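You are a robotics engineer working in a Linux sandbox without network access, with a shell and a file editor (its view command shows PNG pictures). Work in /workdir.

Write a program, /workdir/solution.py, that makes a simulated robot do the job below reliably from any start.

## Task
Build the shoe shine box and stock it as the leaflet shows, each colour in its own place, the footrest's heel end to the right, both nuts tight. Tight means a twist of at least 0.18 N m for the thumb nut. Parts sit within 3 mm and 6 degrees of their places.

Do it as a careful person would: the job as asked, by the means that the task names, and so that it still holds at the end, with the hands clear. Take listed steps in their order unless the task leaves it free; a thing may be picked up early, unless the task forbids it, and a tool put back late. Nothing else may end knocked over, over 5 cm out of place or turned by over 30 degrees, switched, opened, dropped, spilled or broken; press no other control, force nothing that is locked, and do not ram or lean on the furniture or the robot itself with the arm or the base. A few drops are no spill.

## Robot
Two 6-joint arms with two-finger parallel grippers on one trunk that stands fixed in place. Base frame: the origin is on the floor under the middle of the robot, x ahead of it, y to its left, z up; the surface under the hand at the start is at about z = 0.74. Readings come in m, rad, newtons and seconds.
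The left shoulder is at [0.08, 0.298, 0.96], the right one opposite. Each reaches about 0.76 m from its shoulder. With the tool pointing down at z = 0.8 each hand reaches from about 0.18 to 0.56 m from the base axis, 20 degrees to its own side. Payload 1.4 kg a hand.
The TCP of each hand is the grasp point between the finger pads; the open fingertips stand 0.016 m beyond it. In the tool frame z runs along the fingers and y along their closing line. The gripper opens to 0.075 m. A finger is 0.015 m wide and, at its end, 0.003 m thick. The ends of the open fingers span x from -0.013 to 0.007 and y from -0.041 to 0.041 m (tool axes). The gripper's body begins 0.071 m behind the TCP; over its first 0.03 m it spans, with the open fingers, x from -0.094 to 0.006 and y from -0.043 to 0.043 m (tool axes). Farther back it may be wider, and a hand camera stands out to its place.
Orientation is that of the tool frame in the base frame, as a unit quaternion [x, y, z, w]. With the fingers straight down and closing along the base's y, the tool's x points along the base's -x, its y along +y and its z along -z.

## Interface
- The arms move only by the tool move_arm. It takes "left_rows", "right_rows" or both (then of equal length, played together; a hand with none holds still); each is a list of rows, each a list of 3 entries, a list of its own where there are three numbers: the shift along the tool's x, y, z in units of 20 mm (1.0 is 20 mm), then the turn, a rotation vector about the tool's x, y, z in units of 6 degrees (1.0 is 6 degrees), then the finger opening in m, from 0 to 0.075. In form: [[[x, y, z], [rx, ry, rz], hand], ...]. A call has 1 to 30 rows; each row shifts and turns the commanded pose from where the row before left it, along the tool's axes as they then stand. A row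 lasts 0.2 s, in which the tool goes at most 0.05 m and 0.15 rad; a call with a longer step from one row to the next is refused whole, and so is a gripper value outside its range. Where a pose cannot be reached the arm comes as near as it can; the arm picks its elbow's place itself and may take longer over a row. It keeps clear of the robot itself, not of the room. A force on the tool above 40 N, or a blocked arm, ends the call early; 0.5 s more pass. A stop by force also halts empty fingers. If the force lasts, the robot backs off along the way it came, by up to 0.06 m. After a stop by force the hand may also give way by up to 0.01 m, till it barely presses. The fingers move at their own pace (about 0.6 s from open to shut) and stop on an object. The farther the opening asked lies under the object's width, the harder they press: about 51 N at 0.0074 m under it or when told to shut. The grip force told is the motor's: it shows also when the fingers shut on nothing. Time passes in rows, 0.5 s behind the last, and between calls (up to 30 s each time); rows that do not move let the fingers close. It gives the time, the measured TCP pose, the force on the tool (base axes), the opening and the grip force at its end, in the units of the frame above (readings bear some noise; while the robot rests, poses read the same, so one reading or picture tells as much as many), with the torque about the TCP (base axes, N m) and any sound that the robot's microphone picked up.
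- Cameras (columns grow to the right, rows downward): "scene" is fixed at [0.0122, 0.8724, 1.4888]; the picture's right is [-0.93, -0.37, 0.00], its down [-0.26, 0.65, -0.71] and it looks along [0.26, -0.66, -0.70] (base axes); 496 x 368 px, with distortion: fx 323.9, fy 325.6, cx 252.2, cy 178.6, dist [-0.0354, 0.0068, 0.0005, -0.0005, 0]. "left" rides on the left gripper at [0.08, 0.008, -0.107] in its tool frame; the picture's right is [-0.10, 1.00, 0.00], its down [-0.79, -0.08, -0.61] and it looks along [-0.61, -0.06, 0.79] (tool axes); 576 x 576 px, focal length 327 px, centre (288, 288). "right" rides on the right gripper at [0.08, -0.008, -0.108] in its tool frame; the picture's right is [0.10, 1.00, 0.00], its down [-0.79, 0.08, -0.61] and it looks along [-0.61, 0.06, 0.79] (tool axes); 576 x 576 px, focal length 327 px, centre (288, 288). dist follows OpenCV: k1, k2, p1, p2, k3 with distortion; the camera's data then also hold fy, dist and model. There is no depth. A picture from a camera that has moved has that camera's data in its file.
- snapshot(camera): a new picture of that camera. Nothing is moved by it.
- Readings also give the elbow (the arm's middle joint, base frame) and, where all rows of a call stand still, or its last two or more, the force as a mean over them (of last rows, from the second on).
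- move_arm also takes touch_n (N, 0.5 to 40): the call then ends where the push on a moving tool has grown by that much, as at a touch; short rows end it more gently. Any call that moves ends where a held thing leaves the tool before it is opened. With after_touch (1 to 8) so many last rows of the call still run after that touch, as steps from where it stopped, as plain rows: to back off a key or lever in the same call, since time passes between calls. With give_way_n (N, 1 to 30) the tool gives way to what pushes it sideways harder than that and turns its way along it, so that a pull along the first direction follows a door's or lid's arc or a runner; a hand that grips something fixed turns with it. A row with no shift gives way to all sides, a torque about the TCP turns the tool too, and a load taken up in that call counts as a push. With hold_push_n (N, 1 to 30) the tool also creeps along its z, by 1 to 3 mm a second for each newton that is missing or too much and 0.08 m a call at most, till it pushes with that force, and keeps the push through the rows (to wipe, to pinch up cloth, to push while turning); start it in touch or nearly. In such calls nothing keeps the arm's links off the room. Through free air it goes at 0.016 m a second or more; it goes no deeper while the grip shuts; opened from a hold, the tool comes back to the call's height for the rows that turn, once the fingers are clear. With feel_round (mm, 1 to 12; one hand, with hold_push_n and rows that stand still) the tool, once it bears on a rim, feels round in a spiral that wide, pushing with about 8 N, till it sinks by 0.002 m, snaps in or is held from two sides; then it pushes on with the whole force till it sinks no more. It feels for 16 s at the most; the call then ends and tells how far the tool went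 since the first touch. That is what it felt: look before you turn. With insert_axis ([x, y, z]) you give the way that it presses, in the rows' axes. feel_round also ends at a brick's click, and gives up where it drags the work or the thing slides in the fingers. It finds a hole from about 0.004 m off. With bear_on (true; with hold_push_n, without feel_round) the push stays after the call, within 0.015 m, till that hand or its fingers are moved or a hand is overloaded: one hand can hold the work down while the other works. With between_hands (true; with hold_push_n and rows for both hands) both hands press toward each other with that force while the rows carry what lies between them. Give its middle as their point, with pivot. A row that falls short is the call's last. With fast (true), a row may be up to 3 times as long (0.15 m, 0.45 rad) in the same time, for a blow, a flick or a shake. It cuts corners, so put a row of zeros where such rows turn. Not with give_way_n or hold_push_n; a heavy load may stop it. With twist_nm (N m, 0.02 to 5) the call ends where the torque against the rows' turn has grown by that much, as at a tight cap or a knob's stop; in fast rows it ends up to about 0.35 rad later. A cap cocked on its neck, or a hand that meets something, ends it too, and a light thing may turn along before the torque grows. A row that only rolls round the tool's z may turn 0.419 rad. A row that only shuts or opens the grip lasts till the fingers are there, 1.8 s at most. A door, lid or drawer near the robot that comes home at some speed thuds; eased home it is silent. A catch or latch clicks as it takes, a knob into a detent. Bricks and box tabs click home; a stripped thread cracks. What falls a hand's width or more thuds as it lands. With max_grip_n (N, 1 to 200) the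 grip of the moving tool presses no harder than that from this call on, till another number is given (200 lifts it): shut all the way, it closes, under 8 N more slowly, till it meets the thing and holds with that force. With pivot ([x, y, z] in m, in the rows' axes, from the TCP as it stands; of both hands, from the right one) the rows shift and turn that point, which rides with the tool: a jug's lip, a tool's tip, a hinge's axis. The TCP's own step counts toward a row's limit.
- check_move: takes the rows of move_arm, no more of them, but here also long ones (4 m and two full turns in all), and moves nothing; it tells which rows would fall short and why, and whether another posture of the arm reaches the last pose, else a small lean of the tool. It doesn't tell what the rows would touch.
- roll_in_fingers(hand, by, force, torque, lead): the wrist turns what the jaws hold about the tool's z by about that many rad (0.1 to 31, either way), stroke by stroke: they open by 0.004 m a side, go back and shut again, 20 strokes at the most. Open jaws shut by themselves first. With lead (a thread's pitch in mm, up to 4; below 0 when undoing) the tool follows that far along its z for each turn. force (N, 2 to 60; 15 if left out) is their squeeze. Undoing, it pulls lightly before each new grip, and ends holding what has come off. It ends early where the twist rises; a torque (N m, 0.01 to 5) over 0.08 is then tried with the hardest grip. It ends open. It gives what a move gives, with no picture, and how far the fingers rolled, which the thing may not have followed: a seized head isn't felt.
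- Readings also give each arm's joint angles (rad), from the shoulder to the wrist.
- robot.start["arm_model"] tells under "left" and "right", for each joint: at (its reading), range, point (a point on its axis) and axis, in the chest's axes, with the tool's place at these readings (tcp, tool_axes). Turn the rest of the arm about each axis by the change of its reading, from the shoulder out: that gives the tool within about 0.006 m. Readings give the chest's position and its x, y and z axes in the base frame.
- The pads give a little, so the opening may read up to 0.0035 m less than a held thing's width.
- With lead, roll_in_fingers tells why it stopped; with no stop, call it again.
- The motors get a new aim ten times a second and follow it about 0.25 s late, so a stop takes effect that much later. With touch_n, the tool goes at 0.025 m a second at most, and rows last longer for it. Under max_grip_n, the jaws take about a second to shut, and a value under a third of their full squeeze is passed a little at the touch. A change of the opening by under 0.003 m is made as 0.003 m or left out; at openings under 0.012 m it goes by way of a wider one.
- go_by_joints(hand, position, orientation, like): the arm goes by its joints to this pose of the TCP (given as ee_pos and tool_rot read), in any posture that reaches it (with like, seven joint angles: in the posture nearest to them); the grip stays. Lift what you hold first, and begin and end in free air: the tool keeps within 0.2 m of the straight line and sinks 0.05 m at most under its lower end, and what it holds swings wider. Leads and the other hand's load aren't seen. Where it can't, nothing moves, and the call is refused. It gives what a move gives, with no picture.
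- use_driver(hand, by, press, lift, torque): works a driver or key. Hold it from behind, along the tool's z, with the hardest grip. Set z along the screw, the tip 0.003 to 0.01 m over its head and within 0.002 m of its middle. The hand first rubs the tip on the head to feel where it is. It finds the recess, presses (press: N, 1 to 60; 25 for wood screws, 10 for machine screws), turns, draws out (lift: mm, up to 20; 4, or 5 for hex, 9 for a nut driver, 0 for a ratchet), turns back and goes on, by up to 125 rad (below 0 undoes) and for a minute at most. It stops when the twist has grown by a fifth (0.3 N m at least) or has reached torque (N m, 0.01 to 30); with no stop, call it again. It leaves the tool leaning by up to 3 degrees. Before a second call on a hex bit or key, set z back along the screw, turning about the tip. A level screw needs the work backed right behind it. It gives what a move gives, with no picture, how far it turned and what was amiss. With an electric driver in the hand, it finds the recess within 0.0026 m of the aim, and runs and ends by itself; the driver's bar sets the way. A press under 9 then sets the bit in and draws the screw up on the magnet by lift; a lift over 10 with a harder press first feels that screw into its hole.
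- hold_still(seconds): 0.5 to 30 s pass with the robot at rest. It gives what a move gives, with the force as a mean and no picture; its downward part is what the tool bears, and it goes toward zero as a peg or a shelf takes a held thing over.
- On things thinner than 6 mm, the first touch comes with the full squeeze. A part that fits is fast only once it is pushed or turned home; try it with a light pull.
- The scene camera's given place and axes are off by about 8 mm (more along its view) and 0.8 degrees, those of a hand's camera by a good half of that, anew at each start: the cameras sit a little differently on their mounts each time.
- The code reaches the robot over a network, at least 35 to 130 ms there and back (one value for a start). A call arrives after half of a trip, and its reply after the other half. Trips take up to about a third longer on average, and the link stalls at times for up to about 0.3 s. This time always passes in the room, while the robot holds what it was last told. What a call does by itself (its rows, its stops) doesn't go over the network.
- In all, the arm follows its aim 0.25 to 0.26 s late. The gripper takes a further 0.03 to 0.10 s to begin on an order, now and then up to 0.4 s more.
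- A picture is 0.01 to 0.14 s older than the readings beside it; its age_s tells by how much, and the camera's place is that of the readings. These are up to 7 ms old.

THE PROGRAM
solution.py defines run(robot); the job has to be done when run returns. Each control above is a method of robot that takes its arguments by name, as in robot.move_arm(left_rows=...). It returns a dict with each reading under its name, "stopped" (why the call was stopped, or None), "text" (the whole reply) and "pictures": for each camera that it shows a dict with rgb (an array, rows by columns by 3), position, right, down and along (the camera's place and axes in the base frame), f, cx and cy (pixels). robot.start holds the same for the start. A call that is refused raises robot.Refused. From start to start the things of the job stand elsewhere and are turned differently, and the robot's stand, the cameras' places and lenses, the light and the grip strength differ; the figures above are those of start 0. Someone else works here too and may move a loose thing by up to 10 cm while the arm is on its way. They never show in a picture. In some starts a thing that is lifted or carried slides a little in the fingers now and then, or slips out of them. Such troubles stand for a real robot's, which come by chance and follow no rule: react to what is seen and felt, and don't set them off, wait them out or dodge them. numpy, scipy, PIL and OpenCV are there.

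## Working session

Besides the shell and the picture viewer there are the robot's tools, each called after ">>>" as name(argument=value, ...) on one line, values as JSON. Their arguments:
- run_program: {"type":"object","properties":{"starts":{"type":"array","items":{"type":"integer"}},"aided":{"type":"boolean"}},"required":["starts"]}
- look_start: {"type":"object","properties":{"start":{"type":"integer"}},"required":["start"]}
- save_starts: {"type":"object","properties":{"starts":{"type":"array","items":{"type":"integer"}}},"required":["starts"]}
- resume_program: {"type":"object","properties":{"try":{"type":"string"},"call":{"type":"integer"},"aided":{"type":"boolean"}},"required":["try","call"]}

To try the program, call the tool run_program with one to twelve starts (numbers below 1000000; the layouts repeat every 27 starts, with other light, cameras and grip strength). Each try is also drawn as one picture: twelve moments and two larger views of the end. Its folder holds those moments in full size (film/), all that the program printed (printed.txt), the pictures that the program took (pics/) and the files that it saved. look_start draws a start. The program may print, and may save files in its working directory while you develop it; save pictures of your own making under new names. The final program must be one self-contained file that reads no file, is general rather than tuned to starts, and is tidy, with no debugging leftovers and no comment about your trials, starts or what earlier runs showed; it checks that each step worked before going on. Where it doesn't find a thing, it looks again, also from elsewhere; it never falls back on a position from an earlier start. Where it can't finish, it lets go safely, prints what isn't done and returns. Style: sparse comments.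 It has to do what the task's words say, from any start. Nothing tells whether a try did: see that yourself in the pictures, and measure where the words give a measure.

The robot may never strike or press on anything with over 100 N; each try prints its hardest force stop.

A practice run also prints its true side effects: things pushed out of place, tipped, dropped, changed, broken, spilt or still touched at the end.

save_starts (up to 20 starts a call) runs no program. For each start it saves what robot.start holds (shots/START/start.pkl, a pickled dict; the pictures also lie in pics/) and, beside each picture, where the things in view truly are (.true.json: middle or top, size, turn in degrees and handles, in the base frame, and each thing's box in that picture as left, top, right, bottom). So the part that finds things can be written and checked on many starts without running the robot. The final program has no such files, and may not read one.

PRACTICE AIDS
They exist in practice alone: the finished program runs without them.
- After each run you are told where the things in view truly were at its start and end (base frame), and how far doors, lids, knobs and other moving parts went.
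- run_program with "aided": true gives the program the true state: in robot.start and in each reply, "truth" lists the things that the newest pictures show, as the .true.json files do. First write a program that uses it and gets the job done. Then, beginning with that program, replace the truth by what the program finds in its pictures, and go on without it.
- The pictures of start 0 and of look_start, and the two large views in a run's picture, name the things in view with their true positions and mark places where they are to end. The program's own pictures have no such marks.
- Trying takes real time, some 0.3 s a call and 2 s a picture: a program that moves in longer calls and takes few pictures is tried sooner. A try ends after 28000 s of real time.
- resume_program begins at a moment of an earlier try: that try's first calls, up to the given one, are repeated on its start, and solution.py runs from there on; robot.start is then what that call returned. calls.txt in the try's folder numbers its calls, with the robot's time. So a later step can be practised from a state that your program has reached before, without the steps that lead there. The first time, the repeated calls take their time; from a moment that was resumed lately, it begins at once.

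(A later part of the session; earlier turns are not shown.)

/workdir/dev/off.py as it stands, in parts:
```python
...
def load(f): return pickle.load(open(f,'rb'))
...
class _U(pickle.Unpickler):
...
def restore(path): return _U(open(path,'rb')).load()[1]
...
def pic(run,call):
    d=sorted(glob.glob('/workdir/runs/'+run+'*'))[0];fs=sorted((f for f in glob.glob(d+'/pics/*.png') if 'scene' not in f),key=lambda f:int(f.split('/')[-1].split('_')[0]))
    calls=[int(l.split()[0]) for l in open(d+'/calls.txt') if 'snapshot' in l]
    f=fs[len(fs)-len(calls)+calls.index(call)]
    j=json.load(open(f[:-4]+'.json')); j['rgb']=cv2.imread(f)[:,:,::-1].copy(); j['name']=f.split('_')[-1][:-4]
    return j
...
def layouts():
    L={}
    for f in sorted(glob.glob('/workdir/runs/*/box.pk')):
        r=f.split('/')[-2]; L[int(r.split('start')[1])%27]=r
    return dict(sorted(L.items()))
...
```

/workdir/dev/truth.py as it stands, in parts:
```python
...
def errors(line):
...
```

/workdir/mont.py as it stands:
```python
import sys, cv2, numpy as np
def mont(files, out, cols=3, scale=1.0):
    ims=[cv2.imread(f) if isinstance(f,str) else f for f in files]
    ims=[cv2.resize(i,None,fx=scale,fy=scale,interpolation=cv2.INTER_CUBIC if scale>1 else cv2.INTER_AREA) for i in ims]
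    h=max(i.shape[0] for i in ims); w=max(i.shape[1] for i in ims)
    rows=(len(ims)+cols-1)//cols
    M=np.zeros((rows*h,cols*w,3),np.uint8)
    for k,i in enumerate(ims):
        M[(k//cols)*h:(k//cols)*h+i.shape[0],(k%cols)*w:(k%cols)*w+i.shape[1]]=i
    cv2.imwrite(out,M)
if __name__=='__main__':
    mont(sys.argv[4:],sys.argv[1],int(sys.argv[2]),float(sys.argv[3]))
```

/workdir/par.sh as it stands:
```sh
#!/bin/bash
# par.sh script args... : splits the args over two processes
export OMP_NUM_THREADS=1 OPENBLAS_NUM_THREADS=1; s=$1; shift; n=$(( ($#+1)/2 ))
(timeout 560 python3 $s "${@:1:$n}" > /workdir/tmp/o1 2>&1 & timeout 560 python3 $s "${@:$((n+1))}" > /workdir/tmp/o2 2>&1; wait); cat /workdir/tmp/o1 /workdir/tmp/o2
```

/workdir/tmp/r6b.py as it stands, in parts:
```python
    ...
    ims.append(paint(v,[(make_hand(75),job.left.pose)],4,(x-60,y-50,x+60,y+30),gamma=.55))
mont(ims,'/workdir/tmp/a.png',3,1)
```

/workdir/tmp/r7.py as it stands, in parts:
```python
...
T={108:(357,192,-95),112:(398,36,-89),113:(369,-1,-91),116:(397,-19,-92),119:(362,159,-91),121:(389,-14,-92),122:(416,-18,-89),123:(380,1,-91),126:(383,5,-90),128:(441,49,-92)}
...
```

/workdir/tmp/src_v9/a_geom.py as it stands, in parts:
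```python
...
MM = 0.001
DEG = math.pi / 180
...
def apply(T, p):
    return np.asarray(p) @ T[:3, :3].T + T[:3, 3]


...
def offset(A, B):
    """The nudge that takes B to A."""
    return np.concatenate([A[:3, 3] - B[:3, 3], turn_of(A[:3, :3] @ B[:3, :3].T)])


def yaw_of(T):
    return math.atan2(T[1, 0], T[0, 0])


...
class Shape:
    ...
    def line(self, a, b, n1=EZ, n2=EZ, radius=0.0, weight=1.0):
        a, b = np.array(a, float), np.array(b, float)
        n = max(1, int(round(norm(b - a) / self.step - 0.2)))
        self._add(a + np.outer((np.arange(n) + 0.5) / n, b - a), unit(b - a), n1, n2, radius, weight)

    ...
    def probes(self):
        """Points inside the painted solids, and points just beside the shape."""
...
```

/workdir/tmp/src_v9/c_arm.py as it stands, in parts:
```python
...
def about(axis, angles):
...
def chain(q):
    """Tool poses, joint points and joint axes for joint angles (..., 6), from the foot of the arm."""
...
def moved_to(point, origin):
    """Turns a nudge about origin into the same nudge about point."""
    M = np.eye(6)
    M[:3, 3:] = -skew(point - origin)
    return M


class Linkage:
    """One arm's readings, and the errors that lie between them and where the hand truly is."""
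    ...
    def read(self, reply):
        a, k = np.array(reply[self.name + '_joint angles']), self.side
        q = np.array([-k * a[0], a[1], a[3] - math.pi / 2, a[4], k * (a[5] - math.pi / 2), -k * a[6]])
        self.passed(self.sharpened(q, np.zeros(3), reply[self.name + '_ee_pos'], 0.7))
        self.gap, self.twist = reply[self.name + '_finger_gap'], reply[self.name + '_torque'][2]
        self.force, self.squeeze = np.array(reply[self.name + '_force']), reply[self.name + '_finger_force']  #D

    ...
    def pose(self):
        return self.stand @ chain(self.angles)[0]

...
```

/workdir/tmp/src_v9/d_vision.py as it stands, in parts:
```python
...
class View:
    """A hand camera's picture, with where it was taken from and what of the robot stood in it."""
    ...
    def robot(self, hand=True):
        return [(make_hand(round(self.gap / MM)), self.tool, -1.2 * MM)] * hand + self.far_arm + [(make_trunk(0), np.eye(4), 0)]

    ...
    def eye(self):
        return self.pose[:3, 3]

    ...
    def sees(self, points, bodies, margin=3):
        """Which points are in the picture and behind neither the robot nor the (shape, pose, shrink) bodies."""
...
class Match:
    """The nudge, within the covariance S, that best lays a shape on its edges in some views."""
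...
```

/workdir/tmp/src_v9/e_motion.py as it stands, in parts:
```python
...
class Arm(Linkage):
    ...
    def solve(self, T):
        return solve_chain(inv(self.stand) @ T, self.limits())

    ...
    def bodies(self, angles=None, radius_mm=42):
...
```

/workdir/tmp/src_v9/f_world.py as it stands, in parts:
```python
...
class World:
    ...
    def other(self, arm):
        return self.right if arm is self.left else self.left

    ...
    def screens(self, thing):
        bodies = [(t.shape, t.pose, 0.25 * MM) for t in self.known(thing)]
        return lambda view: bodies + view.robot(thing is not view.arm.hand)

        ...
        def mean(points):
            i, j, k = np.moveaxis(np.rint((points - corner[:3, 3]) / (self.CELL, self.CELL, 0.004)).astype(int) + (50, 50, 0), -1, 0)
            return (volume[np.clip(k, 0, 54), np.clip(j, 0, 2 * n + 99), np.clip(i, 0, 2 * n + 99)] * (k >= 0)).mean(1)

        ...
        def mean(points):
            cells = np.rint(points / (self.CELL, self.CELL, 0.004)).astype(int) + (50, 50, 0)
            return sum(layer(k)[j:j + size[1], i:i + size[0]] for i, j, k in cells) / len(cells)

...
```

```bash
cd /workdir; export OMP_NUM_THREADS=1 OPENBLAS_NUM_THREADS=1; for f in r2 r5 r7; do echo "--- $f"; cat tmp/$f.py | cut -c1-240; done; cat > tmp/s2.py <<'EOF'
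exec(open('/workdir/dev/off.py').read())
Q=np.array([(-25, -3, 15, 60, 0, 20), (-25, 27, -20, 72, 0, 96), (-25, 58, -42, 66, -1, 96)])*DEG
for L,r in layouts().items():
    d='/workdir/runs/'+r
    try:
        f=open(d+'/states.pk','rb'); S=[]
        for i in range(2000):
            try: S.append(pickle.load(f))
            except EOFError: break
    except Exception as e: continue
    job=restore(d+'/box.pk')
    for a,rr in zip(job.arms,S[-1][2]):
        a.errors=rr[2]; out=[]
        for q in Q:
            a.q=q*(a.side,1,1,1,1,a.side); a.slack=np.zeros(6); out.append(offset(a.pose,a.foot@chain(a.q)[0])[:3]*1e3)
        print(L,r[4:],a.name[0],np.round(a.errors[:6]*1e3).astype(int),np.round(a.errors[24:29]*1e3).astype(int),*[np.round(o).astype(int) for o in out])
EOF
python3 tmp/s2.py
```

```text
--- r2
exec(open('/workdir/dev/mock.py').read())
only('TROUBLE','PUSH','DRAW','PLAN','PLAN none','at push')
L=layouts()
for l in (4,14):
    job=fresh(restore(f'/workdir/runs/{L[l]}/box.pk')); t=time.time()
    steps=job.open_steps()
    for name,seat,_ in steps[:8]:
        p=[p for p in job.parts if p.name==name and p.seat is None][0]; job.put(p,job.box.pose@seat,spread(1,1,1,1),job.box); p.seat=seat
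    job.install(*steps[8]); print(time.time()-t)
--- r5
exec(open('/workdir/dev/off.py').read())
run=sys.argv[1]; ref=int(sys.argv[2]); j0=at(run,ref)[0]; e0=j0.left.errors.copy(); e0[Linkage.JITTER]=0
print(np.round(e0*1e3).reshape(6,6), yaw_of(j0.aisle)/DEG)
for c in snaps(run):
    if not int(sys.argv[3])<=c<=int(sys.argv[4]): continue
    job,v=at(run,c)[:2]
    if v.arm.name!='left': continue
    v.arm.errors=e0.copy(); v.refresh(); out=[]
    for t in (job.box,job.trays[0]):
        M=moved_to(t.pose[:3,3],v.eye); S=M@np.diag([.012]*3+[.03]*3)**2@M.T
        m=Match([v],t.shape,t.pose,S,job.screens(t))
        if m.count>150 and m.quality>.55: out.append(f'{t.name[:3]} q{m.quality:.2f} n{m.count:.0f} {np.round(np.linalg.solve(M,m.nudge)*1e3).astype(int)}')
    print(c,np.round(v.arm.q/DEG).astype(int),np.round(v.arm.pose[:3,3]*1e3).astype(int),*out)
--- r7
exec(open('/workdir/dev/off.py').read())
T={108:(357,192,-95),112:(398,36,-89),113:(369,-1,-91),116:(397,-19,-92),119:(362,159,-91),121:(389,-14,-92),122:(416,-18,-89),123:(380,1,-91),126:(383,5,-90),128:(441,49,-92)}
for s,t in T.items():
    r=f'035_start{s}'; job=at(r,snaps(r)[-1])[0]
    print(s,np.round(job.box.pose[:2,3]*1e3-t[:2]).astype(int),round(yaw_of(job.box.pose)/DEG-t[2],1),'room',round(yaw_of(job.aisle)/DEG),*[(np.round(a.errors[k]*1e3).astype(int)) for a in job.arms for k in (Linkage.OFFSET,Linkage.FOOT)])
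0 start108 l [  6   1   2  52   5 -33] [  3   2  -4   0 -15] [-9  9 -3] [-9 11 -4] [-8 12 -5]
0 start108 r [  4  -2   6   5  16 -20] [ -3   0  -2  -1 -15] [-6  2 -1] [-6  4 -1] [-5  3 -2]
1 start82 l [  0   0   1 -48  37  50] [ -5  -2  -2  -2 -19] [8 1 5] [ 8 -1  8] [10 -1  7]
1 start82 r [ 25   2   2 -44 -52  44] [  3   3  -3   7 -23] [11  8  5] [10 10  6] [10 12  4]
2 start83 l [  4   2   7  49  11 -15] [  8   1  -3   0 -18] [-6  9 -4] [-5 10 -4] [-4 12 -4]
2 start83 r [ 14   4  10 -43  -6  39] [ -8  -2   1   2 -20] [-3  6  3] [-4  6  3] [-4  6  1]
3 start84 l [-1 -1 -3 37 38 -9] [  1  -1  -3   0 -10] [-5  9 -1] [-5  9  0] [-4  9  0]
3 start84 r [  2   3   4   4  25 -30] [ -1   0  -2  -1 -18] [-3  3  0] [-3  5 -1] [-2  4 -3]
4 start139 l [ 8 13 -3 30 41 65] [  2  -4  -2  -1 -20] [ 0 10  0] [1 7 0] [ 2  9 -1]
4 start139 r [ 23  -6   4 -60   0  -8] [ -3   0   1   2 -16] [ 4 11  5] [ 4 15  5] [ 4 16  3]
5 start113 l [ -8   3 -11 -53 -17 -31] [-5  2  1  7 -7] [  5 -10   5] [ 4 -9  4] [ 4 -9  2]
5 start113 r [ -7  -3   9  -1 -16  59] [  4  -1  -1   1 -14] [ 2 -5  0] [ 2 -9  0] [  3 -10  -1]
6 start87 l [ 13   5   1  -7 -23   9] [  3   2  -1   3 -15] [3 2 0] [4 4 0] [ 5  6 -1]
6 start87 r [  4  -8   1 -48  15  23] [-3 -2  0  2 -7] [5 6 4] [5 6 4] [5 6 2]
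7 start88 l [ 36   6  -6  50 -62  -1] [  8   0  -3   2 -15] [-4  5 -3] [-2 10 -6] [ 0 14 -7]
7 start88 r [ 15  -2   1 -57  -8 -58] [ -7  -1   1   2 -11] [5 6 5] [ 4 11  6] [ 4 12  4]
8 start116 l [ 36  -6   4 113  10   4] [  2  -4  -5  -2 -11] [-22  20  -7] [-20  24  -9] [-18  28  -9]
8 start116 r [ 29   1   5  10  15 -52] [ -4   0  -2  -1 -16] [-10   7  -1] [-11  14  -2] [-11  16  -3]
9 start90 l [ -1   5  -1  40  -6 -21] [  4  -1  -2   6 -13] [-7  2 -3] [-7  2 -5] [-7  4 -6]
9 start90 r [  4   0   4  13 -26 -39] [-2  1  0  3 -9] [-5 -6  0] [-4 -3 -1] [-5 -3 -2]
10 start118 l [-17   2 -11 -33  21 -53] [-1  3  0 -2 -6] [ 5 -5  4] [ 4 -5  4] [ 3 -6  2]
10 start118 r [-16  16  -6  -2  23 -55] [  2   1  -2  -2 -28] [ 4 -1  0] [5 0 0] [ 7 -3 -2]
11 start119 l [-12  -1  -3   2   5 -66] [  0   1  -2   0 -10] [-3 -3  1] [-3 -1  0] [-4 -2 -1]
11 start119 r [ -6   0  -3  23  -8 -14] [  0  -1  -4   0 -17] [-4 -7 -1] [-4 -7 -1] [-3 -8 -2]
12 start93 l [-10   5   3 -34 -17  32] [ -2   0   0   2 -19] [ 3 -8  3] [  3 -12   3] [  3 -11   1]
12 start93 r [-11   7   9   9  -4 -68] [  2   1  -2  -1 -23] [ 1 -6 -1] [ 2 -4 -1] [ 3 -6 -2]
13 start121 l [13 -1  4 93 24 40] [  6   0  -6   6 -13] [-12  19  -6] [-10  18  -7] [-9 20 -6]
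13 start121 r [ 30   8   5 -30 -12  25] [ -5  -1   0   2 -23] [-3  9  3] [-4 12  3] [-5 14  1]
14 start122 l [  3   6   8 -23 -24   8] [  0   1   1   2 -20] [ 2 -2  1] [ 2 -2  0] [ 3 -1 -1]
14 start122 r [-4  6 -1 -3  0  2] [ -1  -1  -1   1 -18] [ 0 -1  2] [ 1 -2  1] [ 1 -3 -1]
15 start123 l [ 13   5   1  44   6 -36] [  5  -1  -2   3 -16] [-5  8 -3] [-4 11 -4] [-3 14 -4]
15 start123 r [ 16  -7  -3 -25 -15  -7] [-5  0 -2  0 -7] [0 5 3] [-1  7  4] [-1  9  2]
16 start97 l [12 13  3 60  4 11] [  1   2  -3   5 -26] [-13  14  -5] [-11  14  -6] [-11  18  -7]
16 start97 r [12 -1 -4 22 16 16] [ -1   0  -3   0 -12] [-8  4 -1] [-8  5 -3] [-8  5 -4]
17 start98 l [ 25  13   7  41 -22  18] [  5   1  -2   2 -24] [-6 10 -4] [-4 13 -5] [-2 17 -6]
17 start98 r [ 19   6  -8 -19   6 -26] [ -3   0  -2  -1 -20] [0 8 3] [-1 12  2] [-1 12  0]
18 start126 l [ -18   -7    7 -114   -8  -10] [-12   0   3   5  -9] [  6 -18   7] [  5 -20   7] [  5 -21   4]
18 start126 r [-43   6  -2  66  29  34] [ 10   1  -5  -3 -18] [ -5 -12  -6] [ -3 -19  -9] [ -1 -24  -9]
19 start100 l [ -2   4   2  56  41 -11] [ -3   0  -2  -2 -14] [-14  12  -2] [-14  12  -2] [-13  13  -2]
19 start100 r [-13  14  -2  57  64  24] [  3  -2  -3  -1 -21] [-13  -1  -4] [-12  -4  -8] [-12  -6  -9]
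20 start128 l [  9   4   2   8  -5 -17] [  5   1  -1   1 -13] [ 1  4 -1] [ 2  6 -2] [ 3  8 -2]
20 start128 r [ 11  -5  -4 -46   4 -25] [ -3  -3   0   2 -13] [5 5 4] [5 8 4] [5 8 2]
21 start102 l [-16   5   4 -63   9 -19] [ -1  -1   2  -5 -24] [  8 -10   4] [  7 -12   6] [  7 -13   5]
21 start102 r [ -6   8   9 -20 -28 -34] [  0   1   0   0 -23] [ 6 -5  2] [ 7 -4  2] [ 7 -6  1]
22 start103 l [ 17   4   8  18 -21  89] [  3   0  -2   3 -19] [-1  7 -2] [ 1  4 -2] [ 3  7 -2]
22 start103 r [  6   9  -6 -26  16   0] [ -3   0  -1   1 -20] [1 7 3] [1 8 2] [1 7 1]
23 start104 l [ -6  -8   4   0   7 -63] [-2  2 -1  0 -7] [-5 -1  1] [-6  2  0] [-6  1 -1]
23 start104 r [ -6   8   1  23  11 -26] [  1  -1  -3  -2 -22] [-4 -4 -2] [-3 -3 -2] [-2 -5 -3]
24 start105 l [  8  -5   7  66  12 -40] [  5  -1  -3  -1 -11] [-12  11  -5] [-11  14  -6] [-10  15  -6]
24 start105 r [ 25  -1   4   4 -46  39] [ -5  -2  -2   4 -14] [-7 -2  2] [-8  0  3] [-8  2  2]
25 start106 l [  9   6   0  23 -30 -10] [  3   0  -2   2 -16] [-5  0 -2] [-4  1 -4] [-4  3 -5]
25 start106 r [  9   7   0   0 -37 -26] [ -4   1  -2   3 -23] [-2 -3  2] [-2  0  3] [-2  0  2]
26 start107 l [ 25   4  -2  51 -14 -30] [  5   2  -3   4 -14] [-6 11 -3] [-5 16 -5] [-3 19 -5]
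26 start107 r [ 23   8 -11 -49  -5  22] [ -7  -2  -1   2 -20] [ 2 10  5] [ 0 12  5] [ 0 13  3]
```

```bash
cd /workdir; export OMP_NUM_THREADS=1 OPENBLAS_NUM_THREADS=1; sed -n 1,82p src/c_arm.py; sed -n '/^class Thing/,$p' src/d_vision.py; ls -d runs/03[01]* | tr '\n' ' '
```

```text
# ---------------------------------------------------------------- arm geometry

UPPER, FORE, WRIST, NOSE, CRANK = 0.264, (0.245, 0.06), 0.074, 0.1663, 0.044
LIMIT = np.array([[-1.7, -1.536, -1.22, -1.536, -1.536, -2.059], [1.7, 2.059, 1.483, 1.536, 1.536, 2.059]])
FLANGE = np.array([[0, 0, 1], [0, 1, 0], [-1, 0, 0.0]])
DOWN = np.diag([-1.0, 1.0, -1.0])


def about(axis, angles):
    i, j = (axis + 1) % 3, (axis + 2) % 3
    R = np.zeros(np.shape(angles) + (3, 3))
    R[..., axis, axis] = 1
    R[..., i, i] = R[..., j, j] = np.cos(angles)
    R[..., j, i] = np.sin(angles)
    R[..., i, j] = -R[..., j, i]
    return R


def chain(q):
    """Tool poses, joint points and joint axes for joint angles (..., 6), from the foot of the arm."""
    R1 = about(2, q[..., 0])
    R2, R3, R4 = (R1 @ about(1, q[..., 1:k].sum(-1)) for k in (2, 3, 4))
    R5 = R4 @ about(2, q[..., 4])
    R6 = R5 @ about(0, q[..., 5])
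    shoulder = 0.02 * R1[..., 0]
    elbow = shoulder + UPPER * R2[..., 2]
    wrist = elbow + FORE[0] * R3[..., 0] + FORE[1] * R3[..., 2]
    knuckle = wrist + WRIST * R4[..., 0]
    T = np.zeros(q.shape[:-1] + (4, 4))
    T[..., :3, :3], T[..., :3, 3], T[..., 3, 3] = R6 @ FLANGE, knuckle + NOSE * R6[..., 0] - CRANK * R6[..., 2], 1
    points = np.stack([0 * shoulder, shoulder, elbow, wrist, knuckle, knuckle], -2)
    axes = np.stack([R1[..., 2], R1[..., 1], R1[..., 1], R1[..., 1], R4[..., 2], R5[..., 0]], -2)
    return T, points, axes


def solve_chain(T, limits=LIMIT):
    """Joint angles for tool poses (..., 4, 4), and the room left to the nearest limit (below zero: none)."""
    R, a = T[..., :3, :3], T[..., :3, 2]
    k = T[..., :3, 3] - NOSE * a - CRANK * R[..., 0]
    q1 = np.arctan2(k[..., 1], k[..., 0])
    c, s = np.cos(q1), np.sin(q1)
    q5 = np.arcsin(np.clip(c * a[..., 1] - s * a[..., 0], -1, 1))
    dip = wrap(np.arctan2(-a[..., 2], c * a[..., 0] + s * a[..., 1]) - 1) + 1
    x, z = np.hypot(k[..., 0], k[..., 1]) - 0.02 - WRIST * np.cos(dip), k[..., 2] + WRIST * np.sin(dip)
    fore = math.hypot(*FORE)
    bend = (x * x + z * z - UPPER ** 2 - fore ** 2) / (2 * UPPER * fore)
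    wanted = np.arccos(np.clip(bend, -1, 1))
    angle = np.maximum(wanted, limits[0][2] + math.atan2(*FORE))
    q2 = np.arctan2(x, z) - np.arctan2(fore * np.sin(angle), UPPER + fore * np.cos(angle))
    q3 = angle - math.atan2(*FORE)
    rest = np.swapaxes(about(2, q1) @ about(1, dip) @ about(2, q5), -1, -2) @ R
    q = np.stack([q1, q2, q3, dip - q2 - q3, q5, np.arctan2(rest[..., 2, 1], rest[..., 1, 1])], -1)
    room = np.minimum(q - limits[0], limits[1] - q).min(-1)
    return q, np.minimum(room, np.where(bend < 1, wanted - 0.2, 0.8 - bend))


def gravity(T, points, axes):
    """Rough torques that the arm's own weight puts on its joints."""
    hand = T[..., :3, 3] - 0.1 * T[..., :3, 2] - CRANK * T[..., :3, 0]
    mid = (points[..., 1:3, :] + points[..., 2:4, :]) / 2
    torque = np.zeros(points.shape[:-1])
    for at, mass, last in ((mid[..., 0, :], 1.3, 2), (mid[..., 1, :], 1.0, 3), (points[..., 4, :], 0.7, 4), (hand, 0.8, 6)):
        lever = at[..., None, :] - points[..., :last, :]
        torque[..., :last] += 9.81 * mass * cross(axes[..., :last, :], lever)[..., 2] * -1
    return torque


def moved_to(point, origin):
    """Turns a nudge about origin into the same nudge about point."""
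    M = np.eye(6)
    M[:3, 3:] = -skew(point - origin)
    return M


class Linkage:
    """One arm's readings, and the errors that lie between them and where the hand truly is."""

    OFFSET, JITTER, SLACK, SAG, FOOT, MOUNT = (slice(a, b) for a, b in zip((0, 6, 12, 18, 24, 30), range(6, 37, 6)))
    USUAL = MM * np.array([0] * 12 + [-2.8, -0.8, -0.2, -0.5, -1.2, -1.3] + [0, 0.6, 0, 6, 14, 0]
                          + [0, 0, 0, 2, -14, 0] + [0] * 6)
class Thing:
    """A rigid thing; its pose is kept relative to what carries it: the room, the box or a hand."""

    folds = 1

    def __init__(self, name, shape, colour=None):
        self.name, self.shape, self.colour = name, shape, colour
        self.parent = self.local = None

    @property
    def pose(self):
        return self.parent.pose @ self.local if self.parent else self.local

    def paint_of(self, paint):
        return {'own': self.colour, 'tuft': 'bristle' if self.colour == 'beech' else 'black'}.get(paint, paint)

    @property
    def paints(self):
        return {self.paint_of(p) for p in self.shape.paints if p}

    def nudge(self, d):
        if self.local is not None:
            self.local = nudged(self.local, d)

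    def sway(self, point, size):
        A = self.parent.sway(point, size) if self.parent else np.zeros((6, size))
        R = self.parent.pose[:3, :3] if self.parent else np.eye(3)
        A[:, self.span] = moved_to(point, self.pose[:3, 3]) @ np.kron(np.eye(2), R)
        return A


class Belief:
    """A Kalman filter over the arms' errors and the poses of all things."""

    FLOOR = np.diag([0.1 * MM] * 3 + [0.0006] * 3) ** 2

    def __init__(self, arms, things):
        self.members, spreads = arms + things, []
        for m in self.members:
            own = list(m.SPREAD) if m in arms else [0.0] * 6
            m.span = slice(len(spreads), len(spreads) + len(own))
            spreads += own
        self.P = np.diag(spreads) ** 2

    def reset(self, span, covariance):
        self.P[span], self.P[:, span] = 0, 0
        self.P[span, span] = covariance

    def widen(self, span, covariance):
        self.P[span, span] += covariance

    def shake(self, arm, scale=1):
        """Forget the small error that goes with one posture only."""
        arm.errors[arm.JITTER] = 0
        start = arm.span.start + arm.JITTER.start
        self.reset(slice(start, start + 6), np.diag(scale * arm.SPREAD[arm.JITTER]) ** 2)

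    def relative(self, view, thing):
        point, size = thing.pose[:3, 3], len(self.P)
        A = thing.sway(point, size) - view.arm.sway(point, size, True)
        return A, A @ self.P @ A.T + self.FLOOR

    def absorb(self, A, H, g):
        """Learn from the normal equations of a measured nudge."""
        PA = self.P @ A.T
        M = np.linalg.inv(np.eye(6) + H @ (A @ PA + self.FLOOR))
        d = PA @ M @ g
        self.P -= PA @ M @ H @ PA.T
        self.P = (self.P + self.P.T) / 2
        for m in self.members:
            m.nudge(d[m.span])
runs/030_start101 runs/030_start102 runs/030_start104 runs/030_start105 runs/030_start81 runs/030_start86 runs/030_start88 runs/030_start90 runs/030_start92 runs/030_start93 runs/030_start95 runs/030_start98 runs/031_start100 runs/031_start103 runs/031_start106 runs/031_start107 runs/031_start82 runs/031_start83 runs/031_start84 runs/031_start87 runs/031_start89 runs/031_start94 runs/031_start97 runs/031_start99 
```

```bash
cd /workdir; export OMP_NUM_THREADS=1 OPENBLAS_NUM_THREADS=1; cat > tmp/s3.py <<'EOF'
exec(open('/workdir/dev/off.py').read())
for run in sys.argv[1:]:
    d=sorted(glob.glob('/workdir/runs/'+run+'*'))[0]; job=restore(d+'/box.pk'); c0=_U(open(d+'/box.pk','rb')).load()[0]
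    f=open(d+'/states.pk','rb'); S=[]
    for i in range(3000):
        try: S.append(pickle.load(f))
        except EOFError: break
    ref=[s for s in S if s[0]>c0+90][0]
    E=[a[2].copy() for a in ref[2]]
    for e in E: e[Linkage.JITTER]=0
    rows=[]; all_=job.arms+job.things
    for c,name,arms,things,P in S:
        if c<c0: continue
        for a,r,e in zip(job.arms,arms,E): a.q,a.slack,a.errors,a.gap,a.opening=r; a.held=None; a.aim=a.q
        for t,(n,col,loc,par,seat) in zip(job.things,things):
            t.name,t.colour,t.local,t.parent,t.seat=n,col,loc,None if par is None else all_[par],seat
        arm=job.left if name=='left' else job.right
        arm.errors=E[job.arms.index(arm)].copy()
        for k in range(4): job.things[k].local=ref[3][k][2]
        v=View(arm,pic(run,c),[(s,T,-6*MM) for s,T in job.other(arm).bodies()])
        for k,t in enumerate([job.box]+job.trays):
            if v.sees(apply(t.pose,t.shape.probes[0]),v.robot()).mean()<.15: continue
            M=moved_to(t.pose[:3,3],v.eye); C=M@np.diag([.010]*3+[.012]*3)**2@M.T
            m=Match([v],t.shape,t.pose,C,job.screens(t))
            if m.count>120 and m.quality>.6: rows.append((c,name,k,arm.q.copy(),arm.pose,v.eye.copy(),m.quality,m.count,-np.linalg.solve(M,m.nudge),M.T@m.H@M))
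    pickle.dump((yaw_of(job.aisle),job.aisle,E,rows),open(f'/workdir/tmp/res_{run}.pk','wb')); print(run,len(rows))
EOF
time timeout 570 ./par.sh tmp/s3.py 035_start121 035_start116 031_start94 031_start89 035_start126 031_start99 031_start97 030_start105 031_start100 035_start108
```

```text
035_start121 171
035_start116 158
031_start94 141
031_start89 270
035_start126 177
031_start99 178
031_start97 124
030_start105 155
031_start100 158
035_start108 171
real	2m42.258s
user	4m46.632s
sys	0m3.875s
```

```bash
cd /workdir; export OMP_NUM_THREADS=1 OPENBLAS_NUM_THREADS=1; cat > tmp/s4.py <<'EOF'
exec(open('/workdir/dev/off.py').read())
runs='035_start121 031_start94 035_start116 031_start89 035_start126 031_start99 031_start97 030_start105'.split()
def panel(xs,ys,cols,xr,yr,title):
    im=np.full((190,330,3),255,np.uint8)
    X=lambda x:int(10+(x-xr[0])/(xr[1]-xr[0])*310); Y=lambda y:int(180-(y-yr[0])/(yr[1]-yr[0])*170)
    for y in range(-20,21,5): cv2.line(im,(0,Y(y)),(330,Y(y)),(150,150,150) if y==0 else (230,230,230))
    for x in range(-500,900,100): cv2.line(im,(X(x),0),(X(x),190),(230,230,230)); cv2.putText(im,str(x),(X(x),186),0,.3,(0,0,0))
    for x,y,c in zip(xs,ys,cols): cv2.circle(im,(X(x),Y(y)),2,c,-1)
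    cv2.putText(im,title,(5,12),0,.4,(0,0,0)); return im
ims=[]
for run in runs:
    yaw,aisle,E,rows=load(f'/workdir/tmp/res_{run}.pk'); R=about(2,np.array(-yaw))
    rows=[r for r in rows if r[1]=='left']
    cols=[[(255,0,0),(0,0,255),(0,160,0)][r[2]] for r in rows]
    d=np.array([R@r[8][:3] for r in rows])*1e3
    wr=np.array([chain(r[3])[1][3] for r in rows])*1e3
    tcp=np.array([R@(r[4][:3,3]) for r in rows])*1e3
    ims+=[panel(np.hypot(*wr[:,:2].T),d[:,0],cols,(100,520),(-20,15),run+' dx vs wrist r'),panel(tcp[:,0],d[:,0],cols,(200,720),(-20,15),f'dx vs tcp x room {yaw/DEG:.0f}'),panel(tcp[:,1],d[:,0],cols,(-200,500),(-20,15),'dx vs tcp y'),panel(np.hypot(*wr[:,:2].T),d[:,1],cols,(100,520),(-20,15),'dy'),panel(np.hypot(*wr[:,:2].T),d[:,2],cols,(100,520),(-20,15),'dz')]
mont(ims,'/workdir/tmp/a.png',5,1)
EOF
python3 tmp/s4.py
```

```text
(no output)
```

View /workdir/tmp/a.png

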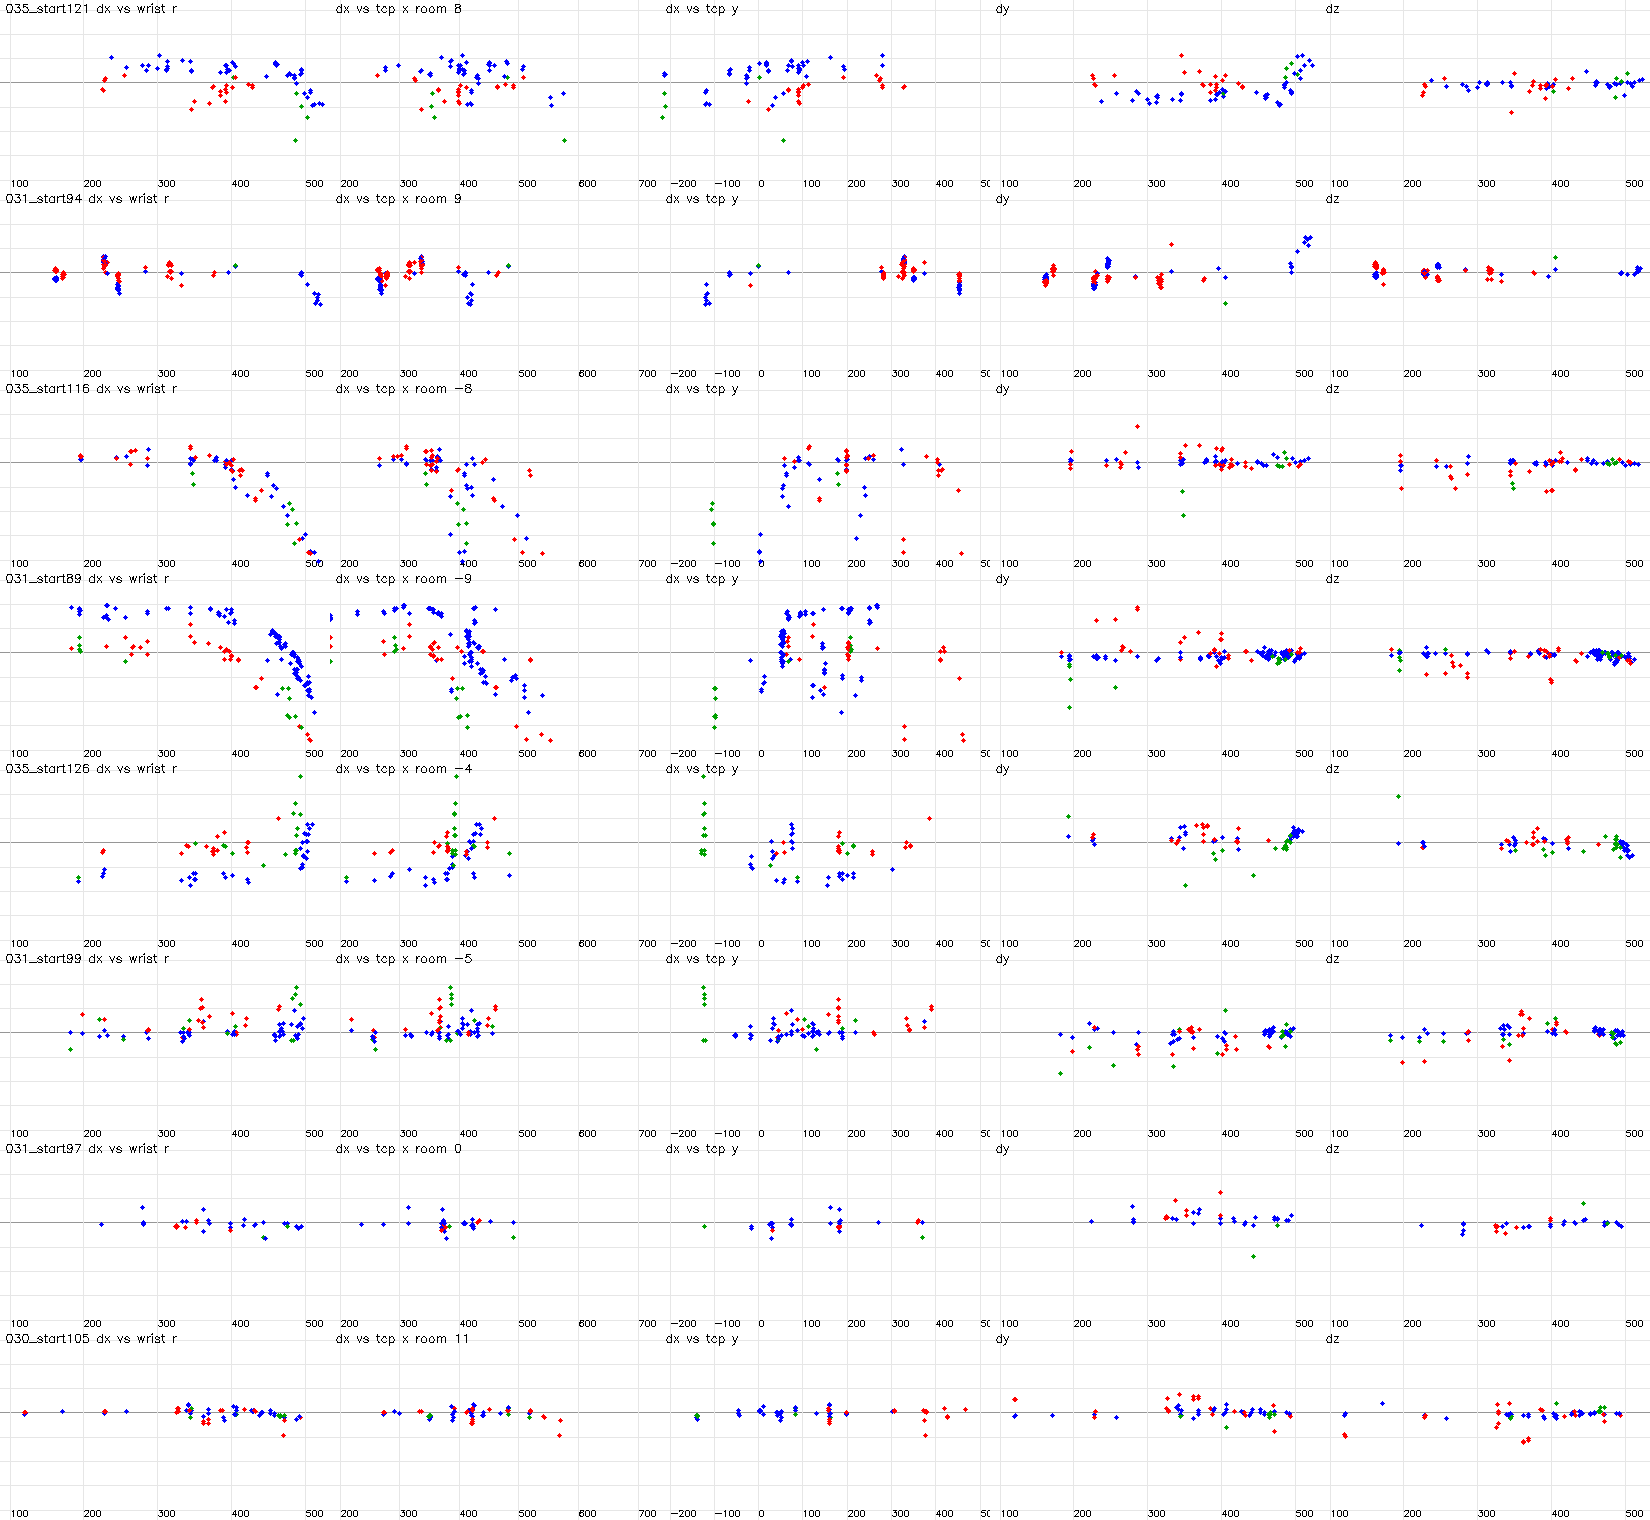

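```bash
cd /workdir; export OMP_NUM_THREADS=1 OPENBLAS_NUM_THREADS=1; python3 tmp/r7.py | cut -c1-45; cat > tmp/s5.py <<'EOF'
exec(open('/workdir/tmp/s4.py').read().split('ims=[]')[0])
ims=[]
for run in runs[:6]:
    yaw,aisle,E,all_=load(f'/workdir/tmp/res_{run}.pk'); R=about(2,np.array(-yaw))
    for side in ('left','right'):
        rows=[r for r in all_ if r[1]==side and r[2]==0]
        d=np.array([R@r[8][:3] for r in rows])*1e3; d-=np.median(d[[r[3][2]>-.3 for r in rows]],0)
        cols=[(255,0,0)]*len(rows)+[(0,160,0)]*len(rows)+[(0,0,255)]*len(rows)
        el=np.array([np.sin(r[3][2]+math.pi/2-math.atan2(.06,.245)) for r in rows])*1e3
        ims.append(panel(np.tile(el,3),d.T.ravel(),cols,(100,1000),(-20,15),run+side+' xyz=bgr vs sin elbow'))
        w=np.array([R@r[8][3:] for r in rows])*1e3
        ims.append(panel(np.tile(el,3),w.T.ravel(),cols,(100,1000),(-20,15),'rot'))
mont(ims,'/workdir/tmp/a.png',4,1)
EOF
python3 tmp/s5.py
```

```text
108 [-8  3] -0.1 room 14 [  6   1   2  52   5
112 [ 1 10] 1.6 room 1 [13  7  3 30 40 65] [ 
113 [ 7 -4] -0.4 room 8 [ -8   3 -11 -53 -17 
116 [-16  11] 2.0 room -8 [ 36  -6   4 113  1
119 [ 0 -4] -1.0 room 14 [-12  -1  -3   2   5
121 [-6  9] 1.9 room 9 [13 -1  4 93 24 40] [ 
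122 [ 3 -2] 0.2 room 0 [  3   6   8 -23 -24  
123 [-1  3] 0.4 room -3 [ 13   5   1  44   6 
126 [ 5 -7] -1.4 room -5 [ -18   -7    7 -114
128 [5 3] 0.5 room 12 [  9   4   2   8  -5 -1
```

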